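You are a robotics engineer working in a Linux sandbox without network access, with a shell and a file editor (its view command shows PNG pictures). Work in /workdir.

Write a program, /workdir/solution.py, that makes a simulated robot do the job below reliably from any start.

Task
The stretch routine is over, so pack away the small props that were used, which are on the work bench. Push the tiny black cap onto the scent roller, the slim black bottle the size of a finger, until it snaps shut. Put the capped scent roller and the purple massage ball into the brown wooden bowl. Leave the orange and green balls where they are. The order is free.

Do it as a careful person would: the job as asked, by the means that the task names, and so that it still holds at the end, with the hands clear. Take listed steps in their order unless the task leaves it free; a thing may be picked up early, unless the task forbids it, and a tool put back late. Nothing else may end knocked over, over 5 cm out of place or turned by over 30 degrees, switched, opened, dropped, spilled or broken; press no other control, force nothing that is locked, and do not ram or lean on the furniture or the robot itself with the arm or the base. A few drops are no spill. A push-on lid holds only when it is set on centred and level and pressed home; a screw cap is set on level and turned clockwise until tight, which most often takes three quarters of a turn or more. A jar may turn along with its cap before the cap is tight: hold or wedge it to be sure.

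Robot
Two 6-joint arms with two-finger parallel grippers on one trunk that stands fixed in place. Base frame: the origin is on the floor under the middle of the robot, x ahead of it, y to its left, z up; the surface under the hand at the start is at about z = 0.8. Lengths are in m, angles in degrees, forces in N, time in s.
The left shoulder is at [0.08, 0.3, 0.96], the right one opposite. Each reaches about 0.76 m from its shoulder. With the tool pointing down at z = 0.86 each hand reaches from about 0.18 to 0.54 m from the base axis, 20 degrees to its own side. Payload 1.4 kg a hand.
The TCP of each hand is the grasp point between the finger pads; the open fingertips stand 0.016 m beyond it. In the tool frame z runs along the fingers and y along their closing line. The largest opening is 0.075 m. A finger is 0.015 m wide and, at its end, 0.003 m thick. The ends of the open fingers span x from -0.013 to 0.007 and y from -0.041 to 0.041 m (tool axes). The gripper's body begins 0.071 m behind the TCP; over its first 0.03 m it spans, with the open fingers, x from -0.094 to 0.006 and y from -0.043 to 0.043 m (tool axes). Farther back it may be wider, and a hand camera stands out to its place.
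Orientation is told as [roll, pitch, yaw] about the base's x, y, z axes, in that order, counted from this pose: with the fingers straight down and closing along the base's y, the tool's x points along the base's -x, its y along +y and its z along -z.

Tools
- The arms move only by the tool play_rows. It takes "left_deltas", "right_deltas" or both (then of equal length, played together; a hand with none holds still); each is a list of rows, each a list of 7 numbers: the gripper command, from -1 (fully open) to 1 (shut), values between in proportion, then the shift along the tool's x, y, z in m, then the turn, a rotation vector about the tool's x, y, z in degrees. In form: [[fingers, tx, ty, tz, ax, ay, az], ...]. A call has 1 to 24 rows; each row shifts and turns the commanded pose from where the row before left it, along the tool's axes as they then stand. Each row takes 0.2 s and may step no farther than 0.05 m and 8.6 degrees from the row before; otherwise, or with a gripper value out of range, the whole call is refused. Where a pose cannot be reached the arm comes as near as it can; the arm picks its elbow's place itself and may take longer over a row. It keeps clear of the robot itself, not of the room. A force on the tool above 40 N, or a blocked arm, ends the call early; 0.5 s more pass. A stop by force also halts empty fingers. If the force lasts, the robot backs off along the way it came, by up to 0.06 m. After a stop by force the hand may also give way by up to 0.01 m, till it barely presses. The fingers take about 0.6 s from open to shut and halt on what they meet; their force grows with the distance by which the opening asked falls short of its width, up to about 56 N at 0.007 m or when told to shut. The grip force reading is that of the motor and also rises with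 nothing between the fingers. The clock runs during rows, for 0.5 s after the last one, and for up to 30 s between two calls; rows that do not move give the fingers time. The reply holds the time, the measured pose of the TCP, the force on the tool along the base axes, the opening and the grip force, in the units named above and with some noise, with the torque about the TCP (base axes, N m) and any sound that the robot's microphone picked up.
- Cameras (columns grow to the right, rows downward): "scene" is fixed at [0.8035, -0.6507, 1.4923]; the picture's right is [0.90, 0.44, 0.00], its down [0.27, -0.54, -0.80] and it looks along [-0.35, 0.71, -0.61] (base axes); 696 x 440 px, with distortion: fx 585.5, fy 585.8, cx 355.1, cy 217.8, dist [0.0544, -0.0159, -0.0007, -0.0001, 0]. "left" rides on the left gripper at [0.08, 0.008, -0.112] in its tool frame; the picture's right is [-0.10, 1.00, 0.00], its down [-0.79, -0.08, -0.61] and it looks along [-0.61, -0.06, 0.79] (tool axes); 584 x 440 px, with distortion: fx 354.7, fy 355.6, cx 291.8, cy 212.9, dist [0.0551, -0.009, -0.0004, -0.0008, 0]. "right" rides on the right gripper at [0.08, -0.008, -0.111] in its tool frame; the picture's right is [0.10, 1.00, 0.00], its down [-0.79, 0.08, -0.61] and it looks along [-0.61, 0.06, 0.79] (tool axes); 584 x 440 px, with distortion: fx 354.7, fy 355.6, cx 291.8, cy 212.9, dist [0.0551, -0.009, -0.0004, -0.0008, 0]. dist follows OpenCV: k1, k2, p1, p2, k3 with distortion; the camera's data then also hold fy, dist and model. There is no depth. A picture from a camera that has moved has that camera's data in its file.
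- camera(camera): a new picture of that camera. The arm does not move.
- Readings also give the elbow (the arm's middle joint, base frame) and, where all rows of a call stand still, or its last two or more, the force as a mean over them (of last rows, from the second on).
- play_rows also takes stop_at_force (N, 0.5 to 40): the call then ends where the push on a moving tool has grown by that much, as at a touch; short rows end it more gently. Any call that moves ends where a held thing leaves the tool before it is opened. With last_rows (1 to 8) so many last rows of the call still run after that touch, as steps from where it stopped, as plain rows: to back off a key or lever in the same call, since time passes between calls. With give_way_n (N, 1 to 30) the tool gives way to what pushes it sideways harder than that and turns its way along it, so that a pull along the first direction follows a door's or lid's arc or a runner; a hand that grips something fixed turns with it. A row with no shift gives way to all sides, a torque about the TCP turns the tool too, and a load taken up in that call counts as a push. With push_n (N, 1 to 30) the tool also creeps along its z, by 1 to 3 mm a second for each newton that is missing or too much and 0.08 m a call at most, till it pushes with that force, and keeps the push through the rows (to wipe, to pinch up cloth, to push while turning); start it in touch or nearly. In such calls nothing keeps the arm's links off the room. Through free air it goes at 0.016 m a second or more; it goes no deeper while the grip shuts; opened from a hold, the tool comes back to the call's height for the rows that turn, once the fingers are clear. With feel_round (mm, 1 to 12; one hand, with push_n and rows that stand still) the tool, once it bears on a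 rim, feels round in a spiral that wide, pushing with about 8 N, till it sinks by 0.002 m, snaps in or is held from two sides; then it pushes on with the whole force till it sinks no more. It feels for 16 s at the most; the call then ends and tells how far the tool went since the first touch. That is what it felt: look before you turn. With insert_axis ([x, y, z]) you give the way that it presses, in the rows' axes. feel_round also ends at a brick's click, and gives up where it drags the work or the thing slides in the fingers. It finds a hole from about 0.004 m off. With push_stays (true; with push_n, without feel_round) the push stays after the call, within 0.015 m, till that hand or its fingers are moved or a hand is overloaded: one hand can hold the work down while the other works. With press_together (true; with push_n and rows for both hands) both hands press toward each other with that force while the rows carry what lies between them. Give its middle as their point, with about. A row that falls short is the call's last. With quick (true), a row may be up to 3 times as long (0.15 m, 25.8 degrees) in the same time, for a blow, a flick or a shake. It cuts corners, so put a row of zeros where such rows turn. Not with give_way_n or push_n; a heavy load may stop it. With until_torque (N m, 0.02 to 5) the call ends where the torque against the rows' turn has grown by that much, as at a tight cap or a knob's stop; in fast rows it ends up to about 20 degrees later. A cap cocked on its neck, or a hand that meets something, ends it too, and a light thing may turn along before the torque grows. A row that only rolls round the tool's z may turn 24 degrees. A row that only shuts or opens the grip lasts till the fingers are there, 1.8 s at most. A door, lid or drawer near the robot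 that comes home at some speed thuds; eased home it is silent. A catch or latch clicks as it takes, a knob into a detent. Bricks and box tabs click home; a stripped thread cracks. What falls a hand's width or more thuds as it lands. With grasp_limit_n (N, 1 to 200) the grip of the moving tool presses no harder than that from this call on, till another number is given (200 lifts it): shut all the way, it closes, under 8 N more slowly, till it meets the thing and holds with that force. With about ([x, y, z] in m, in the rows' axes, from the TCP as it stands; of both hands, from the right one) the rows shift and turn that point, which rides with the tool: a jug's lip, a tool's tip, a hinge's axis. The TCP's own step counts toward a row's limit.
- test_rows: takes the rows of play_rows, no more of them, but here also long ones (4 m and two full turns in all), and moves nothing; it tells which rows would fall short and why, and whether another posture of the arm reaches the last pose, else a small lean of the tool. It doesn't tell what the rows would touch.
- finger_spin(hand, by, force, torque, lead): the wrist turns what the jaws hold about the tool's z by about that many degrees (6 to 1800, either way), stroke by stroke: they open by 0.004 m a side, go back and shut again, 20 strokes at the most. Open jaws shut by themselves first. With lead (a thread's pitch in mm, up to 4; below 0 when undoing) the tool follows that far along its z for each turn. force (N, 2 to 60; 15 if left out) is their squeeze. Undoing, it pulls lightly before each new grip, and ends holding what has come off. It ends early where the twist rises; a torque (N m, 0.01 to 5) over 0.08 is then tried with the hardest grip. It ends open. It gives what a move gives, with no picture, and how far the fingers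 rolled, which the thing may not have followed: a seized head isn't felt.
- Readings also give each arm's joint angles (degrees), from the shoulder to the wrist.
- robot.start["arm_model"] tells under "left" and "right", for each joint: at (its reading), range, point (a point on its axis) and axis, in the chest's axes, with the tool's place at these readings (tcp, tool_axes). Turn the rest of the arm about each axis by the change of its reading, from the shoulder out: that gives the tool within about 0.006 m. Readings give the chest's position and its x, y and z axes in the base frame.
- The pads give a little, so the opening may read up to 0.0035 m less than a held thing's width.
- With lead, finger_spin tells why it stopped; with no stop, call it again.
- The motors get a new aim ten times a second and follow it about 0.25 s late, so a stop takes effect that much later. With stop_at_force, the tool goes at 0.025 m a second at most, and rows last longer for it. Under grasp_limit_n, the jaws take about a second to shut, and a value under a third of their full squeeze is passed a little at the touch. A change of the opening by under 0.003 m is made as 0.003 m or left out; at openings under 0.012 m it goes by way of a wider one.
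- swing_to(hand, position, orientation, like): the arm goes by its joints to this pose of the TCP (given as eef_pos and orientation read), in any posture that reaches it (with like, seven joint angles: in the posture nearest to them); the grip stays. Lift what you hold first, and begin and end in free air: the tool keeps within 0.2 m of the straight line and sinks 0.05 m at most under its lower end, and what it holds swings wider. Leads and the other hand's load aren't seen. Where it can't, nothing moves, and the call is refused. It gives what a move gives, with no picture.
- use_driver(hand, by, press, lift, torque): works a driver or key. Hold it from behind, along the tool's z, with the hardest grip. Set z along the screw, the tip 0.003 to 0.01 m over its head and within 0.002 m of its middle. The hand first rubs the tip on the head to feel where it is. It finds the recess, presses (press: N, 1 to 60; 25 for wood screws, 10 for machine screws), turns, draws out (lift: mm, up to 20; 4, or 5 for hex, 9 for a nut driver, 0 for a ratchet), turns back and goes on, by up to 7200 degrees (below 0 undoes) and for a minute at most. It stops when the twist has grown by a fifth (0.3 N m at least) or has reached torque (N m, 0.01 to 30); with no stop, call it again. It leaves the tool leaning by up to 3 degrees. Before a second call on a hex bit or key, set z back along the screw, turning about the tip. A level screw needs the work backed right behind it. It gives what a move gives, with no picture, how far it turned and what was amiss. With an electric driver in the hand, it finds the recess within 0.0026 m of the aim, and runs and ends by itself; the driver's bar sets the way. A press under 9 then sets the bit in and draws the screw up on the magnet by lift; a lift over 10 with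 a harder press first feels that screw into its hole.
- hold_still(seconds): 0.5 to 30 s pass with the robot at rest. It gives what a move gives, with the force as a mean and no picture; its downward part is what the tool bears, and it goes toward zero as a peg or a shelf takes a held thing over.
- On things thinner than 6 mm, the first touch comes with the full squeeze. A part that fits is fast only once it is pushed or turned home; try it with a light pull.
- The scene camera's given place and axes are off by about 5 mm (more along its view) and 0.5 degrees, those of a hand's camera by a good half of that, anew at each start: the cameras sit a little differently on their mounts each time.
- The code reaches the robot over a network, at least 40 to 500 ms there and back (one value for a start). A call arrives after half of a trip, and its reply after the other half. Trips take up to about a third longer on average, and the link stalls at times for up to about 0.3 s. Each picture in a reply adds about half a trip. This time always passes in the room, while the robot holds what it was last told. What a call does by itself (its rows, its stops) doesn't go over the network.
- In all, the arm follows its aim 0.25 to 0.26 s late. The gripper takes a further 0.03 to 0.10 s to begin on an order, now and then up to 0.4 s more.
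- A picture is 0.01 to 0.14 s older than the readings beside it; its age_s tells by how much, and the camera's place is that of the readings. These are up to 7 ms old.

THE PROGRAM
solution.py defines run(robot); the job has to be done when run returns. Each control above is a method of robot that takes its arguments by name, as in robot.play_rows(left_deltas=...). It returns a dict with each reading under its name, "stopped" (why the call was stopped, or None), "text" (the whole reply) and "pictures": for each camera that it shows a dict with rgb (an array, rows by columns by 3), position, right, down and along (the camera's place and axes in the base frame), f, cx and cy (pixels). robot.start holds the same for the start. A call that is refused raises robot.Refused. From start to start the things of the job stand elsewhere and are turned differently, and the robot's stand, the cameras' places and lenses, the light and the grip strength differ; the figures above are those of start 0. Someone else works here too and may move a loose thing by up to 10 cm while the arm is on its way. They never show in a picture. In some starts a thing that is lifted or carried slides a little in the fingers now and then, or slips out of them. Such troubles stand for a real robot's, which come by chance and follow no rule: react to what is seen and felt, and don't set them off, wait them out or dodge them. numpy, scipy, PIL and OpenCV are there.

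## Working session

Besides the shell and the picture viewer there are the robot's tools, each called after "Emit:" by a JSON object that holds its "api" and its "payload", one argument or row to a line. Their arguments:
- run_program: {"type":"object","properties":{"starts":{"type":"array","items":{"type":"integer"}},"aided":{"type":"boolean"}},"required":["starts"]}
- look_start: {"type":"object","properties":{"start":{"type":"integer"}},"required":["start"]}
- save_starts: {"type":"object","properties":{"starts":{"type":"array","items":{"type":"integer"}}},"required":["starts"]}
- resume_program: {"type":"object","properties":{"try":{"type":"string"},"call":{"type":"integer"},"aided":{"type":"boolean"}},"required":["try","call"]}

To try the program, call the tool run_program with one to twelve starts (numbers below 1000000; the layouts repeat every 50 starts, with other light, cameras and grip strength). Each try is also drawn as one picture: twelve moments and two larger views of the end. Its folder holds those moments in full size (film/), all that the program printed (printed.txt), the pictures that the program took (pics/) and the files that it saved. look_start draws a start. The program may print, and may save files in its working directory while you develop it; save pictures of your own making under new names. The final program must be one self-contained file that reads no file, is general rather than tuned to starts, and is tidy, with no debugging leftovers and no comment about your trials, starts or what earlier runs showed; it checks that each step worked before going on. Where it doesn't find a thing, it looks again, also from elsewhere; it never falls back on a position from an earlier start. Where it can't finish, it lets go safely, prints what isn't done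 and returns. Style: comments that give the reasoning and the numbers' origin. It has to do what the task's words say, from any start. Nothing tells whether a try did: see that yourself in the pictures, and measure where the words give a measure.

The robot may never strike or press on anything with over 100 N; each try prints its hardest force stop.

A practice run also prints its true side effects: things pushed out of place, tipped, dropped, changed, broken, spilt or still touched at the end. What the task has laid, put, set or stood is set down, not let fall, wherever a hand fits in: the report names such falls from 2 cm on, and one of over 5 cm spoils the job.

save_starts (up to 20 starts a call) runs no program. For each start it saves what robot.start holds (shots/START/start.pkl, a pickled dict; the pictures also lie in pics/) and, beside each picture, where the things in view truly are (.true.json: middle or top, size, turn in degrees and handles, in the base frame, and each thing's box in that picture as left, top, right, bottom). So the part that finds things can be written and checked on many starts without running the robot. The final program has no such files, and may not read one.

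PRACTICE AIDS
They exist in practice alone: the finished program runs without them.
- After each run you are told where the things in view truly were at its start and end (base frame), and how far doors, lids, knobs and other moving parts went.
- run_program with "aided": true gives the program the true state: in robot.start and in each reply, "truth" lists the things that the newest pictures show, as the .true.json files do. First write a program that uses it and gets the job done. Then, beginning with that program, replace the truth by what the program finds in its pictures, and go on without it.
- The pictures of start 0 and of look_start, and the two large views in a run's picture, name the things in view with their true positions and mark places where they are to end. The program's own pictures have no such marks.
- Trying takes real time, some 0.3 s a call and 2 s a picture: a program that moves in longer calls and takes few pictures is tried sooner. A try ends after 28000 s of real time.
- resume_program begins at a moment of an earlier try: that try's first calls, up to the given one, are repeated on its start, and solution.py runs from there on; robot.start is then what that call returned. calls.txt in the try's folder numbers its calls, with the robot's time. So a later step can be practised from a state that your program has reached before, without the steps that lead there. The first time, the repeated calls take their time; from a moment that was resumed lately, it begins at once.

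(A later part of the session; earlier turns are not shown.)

```bash
cd /workdir && cat src/10_head.py src/20_shot.py
```

```text
"""Cap the scent roller, then put it and the purple massage ball into the wooden bowl.

The motors' readings are degrees off and the cap has about a millimetre of play on the
roller's neck, so each hand works from its own camera: matching the bench's wood grain
from picture to picture gives the camera's true pose, and the things are measured against
that. Lengths are in m; angles are in radians unless a name or comment says degrees.
"""
import itertools
from collections import Counter, namedtuple

import cv2
import numpy as np
from scipy.spatial.transform import Rotation

BENCH_Z = 0.8
UP = np.array([0.0, 0.0, 1.0])

# The things' sizes; a length runs along the axis that is upright when the thing stands.
Kind = namedtuple("Kind", "name radius length")
ROD_RADIUS = 0.0068
CAP = Kind("cap", ROD_RADIUS, 0.021)
ROLLER = Kind("scent roller", ROD_RADIUS, 0.042)    # up to its shoulder
NECK = Kind("neck", 0.0045, 0.006)                  # the metal tip, which the cap swallows
CAPPED = Kind("capped scent roller", ROD_RADIUS, ROLLER.length + CAP.length)
BALL = Kind("purple ball", 0.0315, 0.063)
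BALL_WEIGHT = 1.45                                  # in N, by how far it bends the wrist
BOWL = Kind("bowl", 0.091, 0.057)
BOWL_FLOOR = 0.006
BOWL_INSIDE = [0.053, 0.073, 0.085], [BOWL_FLOOR, 0.022, BOWL.length]   # radii and heights
BOWL_OUTSIDE = [0.054, 0.077, BOWL.radius], [0.0, 0.018, BOWL.length]

FULL_GAP = 0.075
ROW_TIME = 0.2

# Things are sought in the stretch of bench that the arms can reach, and a little beyond.
SEARCH_X = (0.15, 0.95)
SEARCH_Y = (-0.55, 0.55)


class Setback(Exception):
    """A step did not work out; the job looks at the bench afresh and goes on from there."""


def unit(v):
    return v / np.linalg.norm(v, axis=-1, keepdims=True)


def turn(rotvec):
    return cv2.Rodrigues(np.asarray(rotvec, float))[0]


def rotvec(matrix):
    return Rotation.from_matrix(matrix).as_rotvec()


def flat_distance(a, b):
    return np.linalg.norm((np.asarray(a) - b)[..., :2], axis=-1)


def at_height(point, height):
    return np.array([point[0], point[1], BENCH_Z + height])


def level(angles):
    """Level unit vectors at these angles from the base's x."""
    return np.stack([np.cos(angles), np.sin(angles), np.zeros_like(angles)], axis=-1)


def grid(xs, ys, height):
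    """Points at a height over the bench, indexed by x and then y."""
    x, y = np.meshgrid(xs, ys, indexing="ij")
    return np.stack([x, y, np.full_like(x, BENCH_Z + height)], axis=-1)


def in_search_area(point):
    return SEARCH_X[0] < point[0] < SEARCH_X[1] and SEARCH_Y[0] < point[1] < SEARCH_Y[1]


def circle(count):
    return np.arange(count) * 2 * np.pi / count


TOOL_DOWN = np.diag([-1.0, 1.0, -1.0])


def attitude(heading, pitch):
    """Tool axes with a level closing line, the fingers leaning `pitch` towards `heading`."""
    return turn(UP * heading) @ turn([0.0, -pitch, 0.0]) @ TOOL_DOWN


class Thing:
    """A thing at a place. `axis` points to its top."""

    def __init__(self, kind, centre, axis=UP):
        self.kind, self.centre, self.axis = kind, np.asarray(centre, float), axis

    @classmethod
    def standing(cls, kind, place):
        return cls(kind, at_height(place, kind.length / 2))

    @property
    def foot(self):
        return self.centre - self.axis * self.kind.length / 2

    @property
    def top(self):
        return self.centre + self.axis * self.kind.length / 2

    @property
    def stands(self):
        return abs(self.axis[2]) > 0.9

    @property
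    def erect(self):
        return self.axis[2] > 0.9

    def seen_from(self, position, axes):
        """The thing in the axes of a tool at this pose."""
        return Thing(self.kind, (self.centre - position) @ axes, self.axis @ axes)

    def carried_to(self, position, axes):
        """The reverse of `seen_from`."""
        return Thing(self.kind, position + axes @ self.centre, axes @ self.axis)

    def squared(self, closing):
        """The thing as fingers that close along this line will turn it."""
        return Thing(self.kind, self.centre, unit(self.axis - closing * (self.axis @ closing)))

    def settled(self):
        """The thing as it will come to rest; a rod topples from a lean of about 12 degrees."""
        if self.kind is BALL:
            return Thing.standing(BALL, self.centre)
        if abs(self.axis[2]) > np.cos(np.radians(12)):
            return Thing(self.kind, at_height(self.centre, self.kind.length / 2),
                         UP * np.sign(self.axis[2]))
        return Thing(self.kind, at_height(self.centre, ROD_RADIUS), unit(self.axis * [1, 1, 0]))

    def ring(self, count):
        """Unit vectors all round the axis."""
        return level(circle(count))[:, :2] @ np.linalg.svd([self.axis])[2][1:]

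    def surface(self):
        """Rings of points on a rod or the ball, so close that no rod fits between them."""
        ring, along, width = self.ring(12), np.linspace(-1, 1, 7), np.ones(7)
        if self.kind is BALL:
            latitudes = np.linspace(-np.pi / 2, np.pi / 2, 13)
            ring, along, width = self.ring(24), np.sin(latitudes), np.cos(latitudes)
        return np.vstack([self.centre + a * self.kind.length / 2 * self.axis
                          + w * self.kind.radius * ring for a, w in zip(along, width)])


# ---------------------------------------------------------------- kinematics

class Chain:
    """One arm's kinematics as its motors read them."""

    JOINTS = [0, 1, 3, 4, 5, 6]     # the third of the seven readings is a dummy

    def __init__(self, model, chest):
        self.home = np.radians(model["at"])[self.JOINTS]
        self.low, self.high = np.radians(model["range"])[self.JOINTS].T
        self.points = np.array(model["point"])[self.JOINTS] + chest
        self.axes = unit(np.array(model["axis"])[self.JOINTS])
        self.mirror = self.axes[0, 2]   # the left arm counts its sideways joints the other way
        self.home_position = np.array(model["tcp"]) + chest
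        self.home_axes = Rotation.from_matrix(np.array(model["tool_axes"]).T).as_matrix()

        self.foot, shoulder, elbow, fourth, fifth, sixth = self.points
        wrist = sixth + self.axes[5] * ((fifth - sixth) @ self.axes[5])
        links = np.diff([shoulder, elbow, fourth, wrist], axis=0)
        self.lengths = np.linalg.norm(links, axis=1)
        self.wrist = (wrist - self.home_position) @ self.home_axes
        self.shoulder = flat_distance(shoulder, self.foot), shoulder[2] - self.foot[2]
        self.straight_elbow = self.home[2] - np.arccos(unit(links[0]) @ unit(links[1]))

    def forward(self, q):
        """The tool's position and axes, and the Jacobian (shift over turn)."""
        rot, shift, axes, points = np.eye(3), np.zeros(3), [], []
        for axis, point, angle in zip(self.axes, self.points, q - self.home):
            axes.append(rot @ axis)
            points.append(rot @ point + shift)
            rot = rot @ turn(axis * angle)
            shift = points[-1] - rot @ point
        position = rot @ self.home_position + shift
        jacobian = np.vstack([np.cross(axes, position - np.array(points)).T, np.array(axes).T])
        return position, rot @ self.home_axes, jacobian

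    def inverse(self, position, axes, spare=0.0):
        """The joint angles for poses (any number at once), and whether each can be reached.

        The first joint swings the arm's plane through the wrist, where the last two axes
        meet. Those two and the sum of the three parallel joints are then Euler angles, and
        shoulder and elbow follow from the cosine rule; they stay `spare` short of full stretch.
        """
        wrist = position + axes @ self.wrist - self.foot
        heading = np.arctan2(wrist[..., 1], wrist[..., 0])
        ahead, left, up = (np.einsum("...i,...ij->j...", direction, axes @ TOOL_DOWN)
                           for direction in (level(heading), level(heading + np.pi / 2), UP))
        dip = np.arctan2(ahead[2], up[2])
        upper, fore, hand = self.lengths
        out = np.hypot(wrist[..., 0], wrist[..., 1]) + hand * np.sin(dip) - self.shoulder[0]
        rise = wrist[..., 2] + hand * np.cos(dip) - self.shoulder[1]
        longest = upper + fore - spare
        span = np.minimum(np.hypot(out, rise), longest)
        bend = np.arccos(np.clip((span ** 2 - upper ** 2 - fore ** 2) / (2 * upper * fore), -1, 1))
        shoulder = np.arctan2(out, rise) - np.arctan2(fore * np.sin(bend),
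                                                      upper + fore * np.cos(bend))
        elbow = bend + self.straight_elbow
        q = np.stack([self.mirror * heading, shoulder, elbow, np.pi + dip - shoulder - elbow,
                      np.arccos(np.clip(-self.mirror * left[2], -1, 1)),
                      -self.mirror * np.arctan2(left[0], left[1])], axis=-1)
        # A pose only counts as reached with room left for corrections and for pushing.
        room = np.minimum(q - self.low, self.high - q).min(axis=-1)
        return np.clip(q, self.low, self.high), (room > np.radians(4)) & (span < longest)


# ---------------------------------------------------------------- pictures

def blur(image, sigma):
    return cv2.GaussianBlur(image, (0, 0), sigma)


def sample(image, pixels, outside=0.0):
    """The image's values at an array of (column, row) positions."""
    where = np.asarray(pixels, np.float32)
    values = cv2.remap(image, where.reshape(-1, where.shape[-2], 2), None, cv2.INTER_LINEAR,
                       borderValue=outside)
    return values.reshape(where.shape[:-1] + image.shape[2:])


def hues(colour):
    """Redness and yellowness of colours, as log ratios that brightness does not change.

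    Grain and shadow deepen red-over-green by 0.4 of green-over-blue; redness leaves that out.
    """
    red, green, blue = np.moveaxis(np.log(colour), -1, 0)
    return red - green - 0.4 * (green - blue), green - blue


class Shot:
    """A picture with its camera. `origin` and `axes` hold the best known pose.

    Colours are told relative to the bare bench, which takes out the camera's cast.
    """

    def __init__(self, picture, first=None):
        self.rgb = np.asarray(picture["rgb"])
        self.origin = np.array(picture["position"], float)
        self.axes = Rotation.from_matrix(
            np.array([picture["right"], picture["down"], picture["along"]]).T).as_matrix()
        self.focal = picture["f"]
        self.matrix = np.array([[self.focal, 0.0, picture["cx"]],
                                [0.0, picture.get("fy", self.focal), picture["cy"]],
                                [0.0, 0.0, 1.0]])
        self.distortion = np.array(picture.get("dist", np.zeros(5)), float)
        self.value = blur(self.rgb.astype(np.float32), 0.6).max(axis=2)
        self.own_hand = np.zeros(self.value.shape, np.uint8)

        colour = blur(self.rgb.astype(np.float32) + 4, 1.2)
        self.wood_colour = self._wood_colour(colour, first)
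        self.wood_value = self.wood_colour.max()
        self.red, self.yellow = hues(colour / self.wood_colour)
        bench = (self.red > -0.15) & (self.red < 0.055) & (np.abs(self.yellow - 0.04) < 0.21)
        lit = (bench & (colour[..., 1] > 0.55 * self.wood_colour[1])).astype(np.uint8)
        square = np.ones((5, 5), np.uint8)
        self.wood = cv2.erode(cv2.morphologyEx(lit, cv2.MORPH_CLOSE, square), square)
        self.bench = (bench & (self.value > 0.3 * self.wood_value)).astype(np.uint8)
        # Not the bench, not the grey robot, and neither the ball's purple nor the bowl's brown.
        grey = (self.red > -0.2) & (self.red < 0.04) & (self.yellow < 0.0)
        purple = (self.red > 0.25) & (self.yellow < -0.62) & (self.red < -0.9 * self.yellow)
        self.brown = (self.yellow > -0.1) & (self.yellow < 0.5) & (np.abs(self.red) < 0.21)
        self.purple = purple.astype(np.uint8)
        self.foreign = (~(bench | grey | purple | self.brown)).astype(np.uint8)

    def _wood_colour(self, colour, first):
        """The bench's colour. A camera's cast stays as its first shot has it; brightness varies."""
        if first:
            red, yellow = hues(colour / first.wood_colour)
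            wood = (np.abs(red) < 0.03) & (np.abs(yellow) < 0.08) & (colour[..., 1] > 70)
            return np.median(colour[wood], axis=0) if wood.sum() > 500 else first.wood_colour
        middle = grid(np.linspace(0.42, 0.7, 9), np.linspace(-0.4, 0.4, 17), 0.0)
        colour = colour[self.covered_by(middle)]
        red, yellow = hues(colour)
        warm = (np.abs(red) < 0.3) & (yellow > 0.12) & (yellow < 0.7) & (colour[..., 1] > 70)
        # The bowl and the cork blocks are warm too, but redder.
        return np.median(colour[warm & (red < np.percentile(red[warm], 30) + 0.05)], axis=0)

    def shrink(self):
        """Free the memory of all that is only needed to find things in a new shot."""
        del self.value, self.red, self.yellow, self.brown, self.purple, self.own_hand

    def project(self, points):
        """Pixels of points; far off the picture for those behind or beside the camera."""
        local = (points - self.origin) @ self.axes
        depth = np.maximum(local[..., 2], 1e-3)
        x, y = local[..., 0] / depth, local[..., 1] / depth
        r2 = np.minimum(x * x + y * y, 2.0)     # the lens model only holds inside the picture
        k1, k2, p1, p2, k3 = self.distortion
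        gain = 1 + r2 * (k1 + r2 * (k2 + r2 * k3))
        tilt = np.where(r2 < 2.0, 2 * (p1 * y + p2 * x), 0.0)
        bent = np.stack([x * (gain + tilt) + p2 * r2, y * (gain + tilt) + p1 * r2], axis=-1)
        return np.clip(bent * self.matrix.diagonal()[:2] + self.matrix[:2, 2], -5000, 5000)

    def rays(self, pixels):
        flat = cv2.undistortPoints(np.asarray(pixels, float).reshape(-1, 1, 2),
                                   self.matrix, self.distortion)[:, 0]
        return unit(np.c_[flat, np.ones(len(flat))]) @ self.axes.T

    def on_level(self, pixels, height):
        """Where the pixels' rays meet the level that lies `height` over the bench."""
        rays = self.rays(pixels)
        reach = (BENCH_Z + height - self.origin[2]) / np.minimum(rays[:, 2], -1e-3)
        return self.origin + rays * reach[:, None]

    def covered_by(self, points, margin=0):
        """The pixels within `margin` of the points' hull."""
        hull = cv2.convexHull(np.round(self.project(points)).reshape(-1, 2).astype(np.int32))
        mask = cv2.fillConvexPoly(np.zeros(self.value.shape, np.uint8), hull, 1)
        return cv2.polylines(mask, [hull], True, 1, thickness=max(2 * margin, 1)) > 0

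    def hide(self, points):
        """Mark the hull of these points as covered by the robot."""
        self.own_hand[self.covered_by(points, 2)] = 1
        for mask in (self.wood, self.bench, self.foreign):
            mask[self.own_hand > 0] = 0

    def shows(self, points):
        """Which points lie in the picture and off the camera's own hand."""
        return sample(self.own_hand, self.project(np.atleast_2d(points)), outside=1) == 0

    def edges(self, points, outward, reach, image=None, least_step=None):
        """Seek a dark-to-light edge within `reach` pixels of each point of an outline.

        Gives the outward directions in the picture, the edges' distances along them, and
        which points have such an edge at all.
        """
        if image is None:
            # Black against lit or shaded wood rises by well over a twentieth of the wood's
            # brightness a pixel; the grain, and black against the grey fingers, do not.
            image, least_step = np.minimum(self.value, self.wood_value), 0.07 * self.wood_value
        pixels = self.project(points)
        normals = unit(self.project(points + 1e-4 * outward) - pixels + 1e-12)
        steps = np.arange(-reach - 1, reach + 1.01, 0.5)
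        lines = pixels[:, None] + normals[:, None] * steps[:, None]
        profile = sample(image, lines, outside=np.nan)
        rise = np.nan_to_num(profile[:, 2:] - profile[:, :-2])
        best = rise[:, 1:-1].argmax(axis=1) + 1
        before, peak, after = (rise[np.arange(len(rise)), best + k] for k in (-1, 0, 1))
        between = 0.5 * (before - after) / np.minimum(before - 2 * peak + after, -1e-6)
        found = (peak > least_step) & (peak >= np.maximum(before, after))
        return normals, steps[best + 1] + 0.5 * np.clip(between, -1, 1), found

    def sensitivity(self, points, normals):
        """Pixels that outline points move along their normals per metre in x, y and z."""
        pixels = self.project(points)
        return np.stack([((self.project(points + 1e-4 * e) - pixels) * normals).sum(axis=1) / 1e-4
                         for e in np.eye(3)], axis=1)


def robust_step(design, misses, scale, pull, spread):
    """One reweighted least-squares step; `pull` leads back to a prior of that `spread`."""
    weighted = design.T / (1 + (misses / scale) ** 2)
    prior = np.asarray(spread, float) ** -2.0
    return np.linalg.solve(weighted @ design + np.diag(prior), weighted @ misses + prior * pull)


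# ---------------------------------------------------------------- the gripper's shape

# A finger is a triangular blade. Its sections, measured on pictures taken by the other
# hand: (z, far x, near x, thickness) in tool axes.
FINGER_SECTIONS = np.array([[0.016, -0.005, 0.006, 0.0025],
                            [-0.010, -0.028, 0.006, 0.0074],
                            [-0.031, -0.047, 0.006, 0.017],
                            [-0.047, -0.070, 0.006, 0.024],
                            [-0.055, -0.094, 0.006, 0.027],
                            [-0.072, -0.094, 0.006, 0.028]])
CAMERA = np.array([0.08, 0.0, -0.112])


def section_corners(section, gap, side):
    z, far, near, thickness = section
    return np.array([[x, side * (gap / 2 + t), z] for x in (far, near) for t in (0.0, thickness)])


def draw_own_hand(shot, position, axes, gap):
    """Mark where the gripper at this pose covers the picture of its own camera."""
    pieces = [np.vstack([section_corners(a, gap, side), section_corners(b, gap, side)])
              for a, b in itertools.pairwise(FINGER_SECTIONS) for side in (-1, 1)]
    pieces.append(np.array(list(itertools.product((-0.094, 0.006), (-0.048, 0.048),
                                                  (-0.062, -0.10)))))
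    for piece in pieces:
        shot.hide(position + piece @ axes.T)


def finger_section(z):
    return [np.interp(-z, -FINGER_SECTIONS[:, 0], column) for column in FINGER_SECTIONS.T[1:]]


def hand_points(*gaps):
    """Points on the hand, in tool axes, with the fingers at each of these openings."""
    points = []
    for z in (0.016, 0.008, 0.0, -0.01, -0.02, -0.031, -0.043, -0.055):
        far, near, thickness = finger_section(z)
        xs = np.linspace(far, near, 2 + int((near - far) / 0.016))
        ys = [side * (gap / 2 + t) for side in (-1, 1) for gap in gaps for t in (0.0, thickness)]
        points += itertools.product(xs, ys, [z])
    # The gripper's body, the wrist, the camera's strut and the camera.
    points += itertools.product(np.linspace(-0.094, 0.006, 6), np.linspace(-0.055, 0.055, 7),
                                [-0.066])
    points += itertools.product([-0.094, -0.044, 0.006], [-0.045, 0.0, 0.045], [-0.1, -0.14, -0.18])
    points += itertools.product([0.02, 0.04, 0.06], [-0.012, 0.012], [-0.108])
    points += itertools.product([0.078, 0.102], [-0.024, -0.008, 0.008, 0.024], [-0.113, -0.137])
    return np.array(points)


def finger_offset(shot, position, axes, gap):
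    """How far the open fingers appear from their nominal place, in tool axes.

    The camera sits some millimetres off its mount; this is that error, reversed.
    """
    points, outward = [], []
    for side in (-1, 1):
        for z in np.linspace(0.012, -0.006, 8):
            far, near, thickness = finger_section(z)
            points += [[far, side * gap / 2, z], [near, side * (gap / 2 + thickness), z]]
            outward += [[0, -side, 0], [0, side, 0]]
        points += [[0.0055, side * (gap / 2 + t), 0.0155] for t in (0.0008, 0.0012, 0.0016)]
        outward += [[0.8, 0, 0.6]] * 3
    points, outward = position + np.array(points) @ axes.T, np.array(outward) @ axes.T
    shift = np.zeros(3)
    for reach in (24, 24, 16, 8, 4, 2, 2):
        normals, misses, found = shot.edges(points + shift, outward, reach)
        design = shot.sensitivity(points + shift, normals)
        shift += robust_step(design[found], misses[found], reach / 2, -shift, [0.003] * 3)
    return shift @ axes
```

```bash
cd /workdir && cat src/30_survey.py src/40_rods.py src/50_round.py
```

```text
# ---------------------------------------------------------------- where a hand truly is

class TopView:
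    """A shot's wood grain, drawn from above on a grid that all shots share."""

    CELL = 0.001
    HALF_PATCH = 14
    STRIDE = 16
    NODES = np.stack(np.meshgrid(np.arange(10, 68), np.arange(-42, 43), indexing="ij"),
                     axis=-1).reshape(-1, 2) * STRIDE

    @classmethod
    def place(cls, cells):
        cells = np.asarray(cells, float)
        return np.concatenate([cells * cls.CELL, np.full(cells.shape[:-1] + (1,), BENCH_Z)], -1)

    @classmethod
    def coverage(cls, shot):
        """The grid nodes that a shot shows as wood, at no more than 3.5 mm to a pixel."""
        points = cls.place(cls.NODES)
        height = max(shot.origin[2] - BENCH_Z, 1e-3)
        footprint = ((points - shot.origin) ** 2).sum(axis=1) / (height * shot.focal)
        return (sample(shot.wood, shot.project(points)) > 0) & (footprint < 0.0035)

    def __init__(self, shot, nodes, margin):
        self.corner = nodes.min(axis=0) - margin
        rows, columns = nodes.max(axis=0) + margin + 1 - self.corner
        pixels = shot.project(self.place(np.indices((rows, columns)).transpose(1, 2, 0)
                                         + self.corner))
        grey = np.log(blur(shot.rgb.astype(np.float32).mean(axis=2) + 4, 0.7))
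        self.mask = sample(shot.wood, pixels).astype(np.float32)
        grain = sample(grey, pixels) * self.mask
        # The band from 1 to 3.5 mm keeps the grain and drops the arms' soft shadows.
        fine, coarse = (blur(grain, s) / (blur(self.mask, s) + 1e-6) for s in (1.0, 3.5))
        self.grain = (fine - coarse) * self.mask

    def around(self, image, node, half):
        i, j = node - self.corner
        return image[i - half:i + half + 1, j - half:j + half + 1]


def match_patch(patch, window):
    """A patch's shift from the middle of a window, with its weight matrix, or None."""
    scores = cv2.matchTemplate(window, patch, cv2.TM_CCOEFF_NORMED)
    best = np.array(np.unravel_index(scores.argmax(), scores.shape))
    if scores.max() < 0.7 or best.min() == 0 or best.max() == len(scores) - 1:
        return None
    shift = best - (len(scores) - 1) / 2
    slopes = np.stack([g.ravel() for g in np.gradient(patch)]).astype(float)
    structure = slopes @ slopes.T + 1e-6 * np.eye(2)
    for _ in range(4):
        row, column = shift + (len(window) - 1) / 2
        other = cv2.getRectSubPix(window, patch.shape, (column, row))
        rest = (patch - other * np.linalg.norm(patch) / (np.linalg.norm(other) + 1e-9)).ravel()
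        shift = shift + np.clip(0.8 * np.linalg.solve(structure, slopes @ rest), -1, 1)
    # Straight grain tells nothing along itself; the structure tensor weighs that in. About
    # 25 neighbouring cells share their noise, and no match is trusted below 0.05 cells.
    covariance = np.linalg.inv(structure) * 25 * rest.var() + 0.05 ** 2 * np.eye(2)
    return shift, np.linalg.cholesky(np.linalg.inv(covariance)).T / TopView.CELL


def match_grain(first, second, reach):
    """Rays of two shots (camera axes) to the same spots of grain, with weights, or None."""
    nodes = TopView.NODES[TopView.coverage(first) & TopView.coverage(second)]
    if len(nodes) < 12:
        return None
    half = TopView.HALF_PATCH
    a, b = (TopView(shot, nodes, half + reach) for shot in (first, second))
    nodes = [n for n in nodes if all(v.around(v.mask, n, half + 1).all() for v in (a, b))]
    nodes = nodes[::1 + len(nodes) // 160]
    matches = []
    for node in nodes:
        match = match_patch(a.around(a.grain, node, half), b.around(b.grain, node, half + reach))
        if match:
            matches.append(((TopView.place(node) - first.origin) @ first.axes,
                            (TopView.place(node + match[0]) - second.origin) @ second.axes,
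                            match[1]))
    if len(matches) < max(8, 0.4 * len(nodes)):
        return None
    return [np.array(column) for column in zip(*matches)]


def bench_hits(shot, rays):
    rays = rays @ shot.axes.T
    return shot.origin + rays * ((BENCH_Z - shot.origin[2]) / rays[:, 2:])


def hit_jacobian(shot, hits):
    """How the hits move on the bench as the camera shifts and turns."""
    rays = hits - shot.origin
    slide = np.zeros((len(rays), 2, 3))
    slide[:, 0, 0] = slide[:, 1, 1] = 1.0
    slide[:, :, 2] = -rays[:, :2] / rays[:, 2:]
    return np.concatenate([slide, np.cross(rays[:, None], slide)], axis=2)


class Survey:
    """Fits the poses of one hand's shots, and with them the errors of its arm.

    The errors are six joint offsets, a tilt of the arm's foot about x and y, and a shift of
    the tool at the home pose. Mean (the sag under gravity) and spread come from calibrating
    such arms against the bench; they leave about 1.2 mm and 0.2 degrees of play a shot.
    """

    ERROR_MEAN = np.r_[np.radians([0, 1.1, 0, 0, 0, 0, 0, -1.25]), np.zeros(3)]
    ERROR_SPREAD = np.r_[np.radians([0.4, 0.5, 0.8, 3.5, 1.5, 3.0, 0.3, 0.4]), [0.002] * 3]
    PLAY = np.repeat([0.0012, np.radians(0.2)], 3)

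    def __init__(self, chain, picture):
        self.chain = chain
        self.errors = self.ERROR_MEAN.copy()
        self.shots, self.joints, self.links = [], [], {}
        shot = Shot(picture)
        self.read_mount = (shot.origin - chain.home_position) @ chain.home_axes
        self.mount = self.read_mount
        self.mount_axes = chain.home_axes.T @ shot.axes
        self.mount_offsets = []

    def _frame(self, errors):
        """The tilt of the arm about its foot, and the shift that keeps its tool at home."""
        chain, tilt = self.chain, turn([errors[6], errors[7], 0.0])
        home = chain.foot + tilt @ (chain.forward(chain.home + errors[:6])[0] - chain.foot)
        return tilt, chain.home_position + errors[8:] - home

    def tool_pose(self, q, errors=None):
        """The tool's true pose at these joint readings."""
        errors = self.errors if errors is None else errors
        tilt, shift = self._frame(errors)
        position, axes, _ = self.chain.forward(q + errors[:6])
        return self.chain.foot + shift + tilt @ (position - self.chain.foot), tilt @ axes

    def joints_for(self, position, axes):
        """The joint readings that truly give a pose, and whether it can be reached."""
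        tilt, shift = self._frame(self.errors)
        # Both as read and truly, the elbow stays bent by 14 degrees, which takes 4 mm of its
        # reach. Straighter, it reads forces that are not there, and large errors grow larger.
        foot = self.chain.foot
        stretch = unit(position - foot) @ shift
        spare = 0.004 + np.maximum(stretch, -0.15 * stretch)
        q, reached = self.chain.inverse(foot + (position - foot - shift) @ tilt, tilt.T @ axes, spare)
        return q - self.errors[:6], reached

    def bends(self, q):
        """The elbow's bend at these readings, as read and as it truly is."""
        read = q[..., 2] - self.chain.straight_elbow
        stretch = level(self.chain.mirror * q[..., 0]) @ self._frame(self.errors)[1]
        return read, 2 * np.arccos(np.minimum(np.cos(read / 2)
                                              + stretch / self.chain.lengths[:2].sum(), 1.0))

    def tool_in(self, shot):
        """The tool's pose as this shot has it."""
        axes = shot.axes @ self.mount_axes.T
        return shot.origin - axes @ self.mount, axes

    def _camera_pose(self, q, errors):
        position, axes = self.tool_pose(q, errors)
        return position + axes @ self.mount, axes @ self.mount_axes

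    def is_tied(self, shot):
        """Whether the shot's pose rests on the grain and not on the readings alone."""
        return any(self.shots[k] is shot for pair in self.links for k in pair)

    def add(self, picture, gap):
        shot = Shot(picture, self.shots[0] if self.shots else None)
        axes = shot.axes @ self.mount_axes.T
        position = shot.origin - axes @ self.read_mount
        if gap > 0.9 * FULL_GAP and len(self.mount_offsets) < 5:
            self.mount_offsets.append(finger_offset(shot, position, axes, gap))
            self.mount = self.read_mount - np.median(self.mount_offsets, axis=0)
        q = self.chain.inverse(position, axes)[0]
        shot.origin, shot.axes = self._camera_pose(q, self.errors)
        draw_own_hand(shot, *self.tool_in(shot), gap)
        if self.shots:
            self.shots[-1].shrink()
        self.shots.append(shot)
        self.joints.append(q)
        # While the arm's errors are unknown the grain may lie 2 cm off; later a few mm.
        settled = len(self.links) >= 8
        if settled:
            self._link(8)
        if not (settled and self.is_tied(shot)):
            self._link(20)
            self._link(6)
        return shot

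    def _link(self, reach):
        """Match the newest shot with the one before it and the two that overlap it most."""
        new = len(self.shots) - 1
        seen = TopView.coverage(self.shots[new])
        overlap = [(seen & TopView.coverage(shot)).sum() for shot in self.shots[:new]]
        for old in {*np.argsort(overlap)[-2:], *range(new)[-1:]}:
            self.links.pop((old, new), None)
            matches = match_grain(self.shots[old], self.shots[new], reach)
            if matches:
                self.links[old, new] = matches
        self._adjust()

    def _adjust(self):
        """Bundle adjustment of all camera poses and the arm's errors."""
        count = len(self.errors)
        size = count + 6 * len(self.shots)

        def slots(k):
            return count + 6 * k + np.arange(6)

        def offset(pose, other):
            return np.r_[pose[0] - other[0], rotvec(pose[1] @ other[1].T)]

        by_errors = []
        for q in self.joints:
            pose = self._camera_pose(q, self.errors)
            by_errors.append(np.array([offset(self._camera_pose(q, self.errors + 1e-4 * e), pose)
                                       for e in np.eye(count)]).T / 1e-4)
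        for outlier in (30, 10, 5, 2, 2, 2):    # in standard deviations of a match
            normal, gradient = np.zeros((size, size)), np.zeros(size)

            def include(index, design, misses):
                normal[np.ix_(index, index)] += design.T @ design
                gradient[index] += design.T @ misses

            include(np.arange(count), np.diag(1 / self.ERROR_SPREAD),
                    (self.errors - self.ERROR_MEAN) / self.ERROR_SPREAD)
            for k, (shot, q) in enumerate(zip(self.shots, self.joints)):
                misses = offset((shot.origin, shot.axes), self._camera_pose(q, self.errors))
                include(np.r_[:count, slots(k)],
                        np.c_[-by_errors[k], np.eye(6)] / self.PLAY[:, None], misses / self.PLAY)
            for (i, j), (rays_a, rays_b, weights) in self.links.items():
                a, b = self.shots[i], self.shots[j]
                hits = bench_hits(a, rays_a)
                misses = (weights @ (hits - bench_hits(b, rays_b))[:, :2, None])[..., 0]
                design = weights @ np.concatenate([hit_jacobian(a, hits),
                                                   -hit_jacobian(b, hits)], axis=2)
                trust = (1 + (misses ** 2).sum(axis=1) / outlier ** 2) ** -0.5
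                include(np.r_[slots(i), slots(j)], (design * trust[:, None, None]).reshape(-1, 12),
                        (misses * trust[:, None]).ravel())
            step = -np.linalg.solve(normal, gradient)
            self.errors = self.errors + step[:count]
            for shot, move in zip(self.shots, step[count:].reshape(-1, 6)):
                shot.origin, shot.axes = shot.origin + move[:3], turn(move[3:]) @ shot.axes


# ---------------------------------------------------------------- the cap and the roller

def outline(rod, eye):
    """Points on a rod's silhouette and the outward directions there."""
    view = eye - rod.centre
    across = view - rod.axis * (view @ rod.axis)
    front, side = unit(across), unit(np.cross(rod.axis, across))
    graze = np.arccos(min(1.0, ROD_RADIUS / np.linalg.norm(across)))

    def radial(angles):
        return np.outer(np.cos(angles), front) + np.outer(np.sin(angles), side)

    # Seen within 10 degrees of end-on, the glossy side mirrors the wood and only the end is dark.
    end_on = np.linalg.norm(across) - ROD_RADIUS < 0.17 * np.linalg.norm(view)
    points, outward = [], []
    along = [] if end_on else np.arange(0.0015, rod.kind.length - 0.001, 0.0015)
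    for normal in radial([-graze, graze]):
        points.append(rod.foot + np.outer(along, rod.axis) + ROD_RADIUS * normal)
        outward.append(np.tile(normal, (len(along), 1)))
    angles = circle(26) - np.pi
    for end, face in ((rod.foot, -rod.axis), (rod.top, rod.axis)):
        # An end that faces the eye is outlined by its far rim, the other by its near rim.
        far = np.full(len(angles), np.pi) if end_on else np.abs(angles) - graze
        normals = radial(angles[far * np.sign((eye - end) @ face) > 0.2])
        rim = end + ROD_RADIUS * normals
        out = unit(np.cross(np.cross(rod.axis, normals), rim - eye))
        points.append(rim)
        outward.append(out * np.sign((out * (normals + face)).sum(axis=1))[:, None])
    points, outward = np.vstack(points), np.vstack(outward)
    if rod.kind is ROLLER and (eye - rod.top) @ rod.axis > 0:
        # The bright neck hides the middle of the shoulder's far rim.
        keep = (np.abs((points - rod.top) @ side) > NECK.radius + 0.001) | (
            (points - rod.top) @ rod.axis < -0.0005)
        points, outward = points[keep], outward[keep]
    return points, outward


# The ways in which a rod may be off, each a shift and a turn of one standard deviation.
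STANDING = np.diag([0.01, 0.01, 0, 0, 0, 0])[:2]
LYING = np.vstack([STANDING, [0, 0, 0, 0, 0, 0.5]])


def fit_rod(shot, rod, freedom=None, reaches=(6, 3, 2, 2)):
    """The rod moved onto its edges in a shot, and the share of its outline that lies on them.

    Outline behind the camera's own fingers does not count, unless little else is left.
    """
    if freedom is None:
        freedom = STANDING if rod.stands else LYING
    # The last unknown is how many pixels blur takes off a dark shape all round (0.1 to 0.6).
    start, amounts = rod, np.zeros(len(freedom) + 1)
    for reach in (*reaches, 0):
        points, outward = outline(rod, shot.origin)
        normals, misses, found = shot.edges(points, outward, reach or 2)
        misses += 0.3 + 0.1 * amounts[-1]
        shown = shot.shows(points)
        found &= shown
        if reach:
            shift = shot.sensitivity(points, normals)
            design = np.c_[np.c_[shift, np.cross(points - rod.centre, shift)] @ freedom.T,
                           np.full(len(points), -0.1)]
            amounts += robust_step(design[found], misses[found], reach ** 2 / 6, -amounts,
                                   np.ones(len(amounts)))
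            move = amounts[:-1] @ freedom
            rod = Thing(rod.kind, start.centre + move[:3], turn(move[3:]) @ start.axis)
    # The rims are rounded by about 0.5 mm, which shows from close by.
    slack = 0.6 + 0.0003 * shot.focal / np.linalg.norm(rod.centre - shot.origin)
    return rod, (found & (np.abs(misses) < slack)).sum() / max(shown.sum(), 0.4 * len(points))


def dark_blobs(shot):
    """The pixels of each black spot that is about as large as a rod."""
    # A rod in full light has half the bench's brightness; a shadow or the bowl may be as dark.
    for darkness in (0.55, 0.4, 0.25):
        dark = (shot.value < darkness * shot.wood_value) & (shot.own_hand == 0)
        count, labels, stats, middles = cv2.connectedComponentsWithStats(dark.astype(np.uint8))
        for k in range(1, count):
            place = shot.on_level(middles[k], 0.015)[0]
            pixel = np.linalg.norm(place - shot.origin) / shot.focal
            area = stats[k, cv2.CC_STAT_AREA] * pixel ** 2
            # From half of a rod's end to twice the capped roller's side, and five pixels wide.
            fits = 0.7e-4 < area < 18e-4 and pixel < 0.4 * ROD_RADIUS
            # Black has a redness within 0.1; the spray bottle's dark green has -0.8.
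            if fits and in_search_area(place) and abs(np.median(shot.red[labels == k])) < 0.25:
                yield np.argwhere(labels == k)[:, ::-1]


def wood_around(shot, rod):
    """The share of a rod's surroundings that has the colour of the bench or the bowl."""
    points, outward = outline(rod, shot.origin)
    points = points + outward * (0.001 + 2 * np.linalg.norm(rod.centre - shot.origin) / shot.focal)
    red, yellow, value = (sample(image, shot.project(points))
                          for image in (shot.red, shot.yellow, shot.value))
    wooden = (yellow > -0.2) & (np.abs(red) < 0.21) & (value > 0.28 * shot.wood_value)
    shown = shot.shows(points)
    return (wooden & shown).sum() / max(shown.sum(), 0.8 * len(points))


def rods_on_blobs(shot, kinds):
    """Rods of these kinds fitted to each dark spot, each with how well it matches."""
    for pixels, kind in itertools.product(dark_blobs(shot), kinds):
        flat = shot.on_level(pixels, ROD_RADIUS)
        longest = np.linalg.eigh(np.cov(flat.T))[1][:, -1]
        guesses = [Thing(kind, shot.on_level(pixels.mean(axis=0), kind.length / 2)[0])]
        # The cap is too stubby for its blob's long axis to tell how it lies.
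        guesses += [Thing(kind, flat.mean(axis=0), turn(UP * angle) @ longest)
                    for angle in ((0.0, 0.8, -0.8, 1.6) if kind is CAP else (0.0,))]
        for guess in guesses:
            if wood_around(shot, guess) > 0.3:
                rod, on_edges = fit_rod(shot, guess)
                yield rod, on_edges * wood_around(shot, rod)


def find_rods(shot, kinds, known):
    """The best match in a shot for each of these kinds, sought first where it is `known`."""
    matches = [fit_rod(shot, known[kind], reaches=(10, 6, 3, 2, 2))
               for kind in kinds if kind in known]
    # Less will do for a rod that is where it was; lying, it may lose a side in its own shadow.
    matches = [(rod, on_edges + (0.1 if rod.stands else 0.25)) for rod, on_edges in matches]
    matches = [(rod, score) for rod, score in matches if score > 0.75]
    if len(matches) < len(kinds):
        matches += rods_on_blobs(shot, kinds)
    # From afar a standing rod fits as well as one that lies along the view, and the cap
    # nearly fits the roller's end: the likelier one gets a head start.
    matches = [(rod, score + 0.06 * rod.stands + 0.03 * (rod.kind is not CAP))
               for rod, score in matches]
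    best, taken = {}, np.zeros(shot.value.shape, bool)
    for rod, score in sorted(matches, key=lambda match: -match[1]):
        covered = shot.covered_by(rod.surface())
        if score > 0.75 and (covered & taken).sum() < 0.3 * covered.sum():
            taken |= covered
            best.setdefault(rod.kind, rod)
            rod.score = score  # DEV
    for kind, rod in best.items():
        if rod.axis @ known.get(kind, rod).axis < -0.5:
            rod.axis = -rod.axis
        if looks_reversed(shot, rod):
            rod.axis = -rod.axis
    return best


def looks_reversed(shot, rod):
    """Whether the end that faces a camera close by shows that the rod is the other way round."""
    view = shot.origin - rod.centre
    top_faces = view @ rod.axis > 0
    end, face = (rod.top, rod.axis) if top_faces else (rod.foot, -rod.axis)
    neck = Thing(NECK, end + face * NECK.length / 2, face).surface()
    if np.linalg.norm(view) > 0.4 or not shot.shows(neck).all():
        return False
    if rod.kind is CAP:
        bore, rim = (np.percentile(sample(shot.value, shot.project(end + radius * rod.ring(24))), 20)
                     for radius in (0.0028, 0.0056))
        # The bore has 0.15 to 0.4 of its rim's brightness, the closed end 0.85 or more.
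        # Seen edge-on, either end looks closed.
        return bore < 0.6 * rim if top_faces else bore > 0.8 * rim and unit(view) @ face > 0.4
    if rod.kind is ROLLER and not rod.stands:
        # The neck's greyest spots are over 0.2 less yellow than the bench, shaded wood 0.07.
        yellow = shot.yellow[shot.covered_by(neck) & (shot.value > 0.4 * shot.wood_value)]
        return top_faces != (len(yellow) > 20 and np.percentile(yellow, 5) < -0.14)
    return False


# ---------------------------------------------------------------- the ball and the bowl

def find_ball(shot, hand=None):
    """The purple ball on the bench, or else between the fingers of a hand at this pose."""
    best, best_share = None, 0.3    # a third of its outline is enough to place it
    steps = np.mgrid[-50:51, -50:51].reshape(2, -1).T * 0.001
    purple = cv2.morphologyEx(shot.purple, cv2.MORPH_OPEN, np.ones((3, 3)))
    for contour in cv2.findContours(purple, cv2.RETR_EXTERNAL, cv2.CHAIN_APPROX_NONE)[0]:
        pixels = contour[::1 + len(contour) // 150, 0]
        if hand:
            centres = hand[0] + 0.6 * steps @ hand[1].T[::2]
        else:
            centres = shot.on_level(pixels.mean(axis=0), BALL.radius) + steps @ np.eye(2, 3)
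        if len(contour) < 20 or not in_search_area(centres.mean(axis=0)):
            continue
        rays, to_centres = shot.rays(pixels), centres - shot.origin
        beside = np.sqrt(np.maximum((to_centres ** 2).sum(axis=1)[:, None]
                                    - (to_centres @ rays.T) ** 2, 0.0)) - BALL.radius
        # Where something hides the ball its outline runs inside the disc, but never outside.
        k = np.abs(np.clip(beside, -0.003, 0.01)).sum(axis=1).argmin()
        grazing = pixels[np.abs(beside[k]) < 0.003] - shot.project(centres[k])
        share = len(np.unique(np.arctan2(*grazing.T) // (np.pi / 12))) / 24
        if share > best_share and beside[k].max() < 0.008:
            best, best_share = Thing(BALL, centres[k]), share
    return best


def bowl_outline(shot, foot):
    """Points on the bowl's silhouette and the outward directions there."""
    radial = np.tile(level(circle(144)), (3, 1))
    radii, heights = np.repeat(BOWL_OUTSIDE, 144, axis=1)[..., None]
    points = foot + radii * radial + heights * UP
    hull = cv2.convexHull(shot.project(points).astype(np.float32), returnPoints=False)[:, 0]
    points = points[hull]
    outward = unit(np.cross(np.cross(UP, radial[hull]), points - shot.origin))
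    away = points - at_height(foot, BOWL.length / 2)
    return points, outward * np.sign((outward * away).sum(axis=1))[:, None]


def fit_bowl(shot, brown, guess):
    """The bowl moved from a guessed place onto the edge of the brown, or None."""
    foot = at_height(guess, 0.0)
    for slack in (0.02, 0.02, 0.012, 0.006, 0.004, 0.003):
        points, outward = bowl_outline(shot, foot)
        reach = 2 + int(slack * shot.focal / np.linalg.norm(foot - shot.origin))
        normals, misses, found = shot.edges(points, outward, reach, -brown, 0.15)
        shown = shot.shows(points) & (sample(shot.purple, shot.project(points)) == 0)
        found &= shown
        # Seen from low down, a millimetre's error in the camera's height would pass for a
        # centimetre of distance, so the height gets a little play.
        foot += robust_step(shot.sensitivity(points, normals)[found], misses[found], reach / 2,
                            at_height(foot, 0.0) - foot, [0.01, 0.01, 0.0005])
    if found.sum() < max(36, 0.55 * shown.sum()):
        return None
    within = brown[shot.covered_by(points) & (shot.own_hand == 0) & (shot.purple == 0)]
    # The pink timer is as red as the bowl, but it is less yellow than the bench.
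    yellow = sample(shot.yellow, shot.project(points - 0.005 * outward))[found]
    if np.mean(within > 0) < 0.6 or np.mean(yellow > 0.05) < 0.3:
        return None
    return Thing(BOWL, foot + UP * BOWL.length / 2)


def find_bowl(shot, known=None):
    """The bowl, sought first where it is known to have been, or None."""
    # The bowl is 0.1 to 0.17 redder than the bench, the cork blocks about half of that.
    brown = np.where(shot.brown, np.clip((shot.red - 0.08) / 0.05, -1, 1), -1)
    bowl = known and fit_bowl(shot, brown, known.centre)
    if bowl:
        return bowl
    cell = 0.004
    cells = grid(np.arange(*SEARCH_X, cell), np.arange(*SEARCH_Y, cell), BOWL.length)
    from_above = sample(brown * (shot.brown & (shot.own_hand == 0)), shot.project(cells))
    radius = np.hypot(*np.mgrid[-29:30, -29:30]) * cell - BOWL.radius
    kernel = np.select([radius < -0.025, radius < 0.0, radius < 0.022], [0.4, 1.0, -1.0])
    scores = cv2.filter2D(from_above, -1, kernel / np.abs(kernel).sum(),
                          borderType=cv2.BORDER_CONSTANT)
    if scores.max() < 0.1:
        return None
    return fit_bowl(shot, brown, cells.reshape(-1, 3)[scores.argmax()])
```

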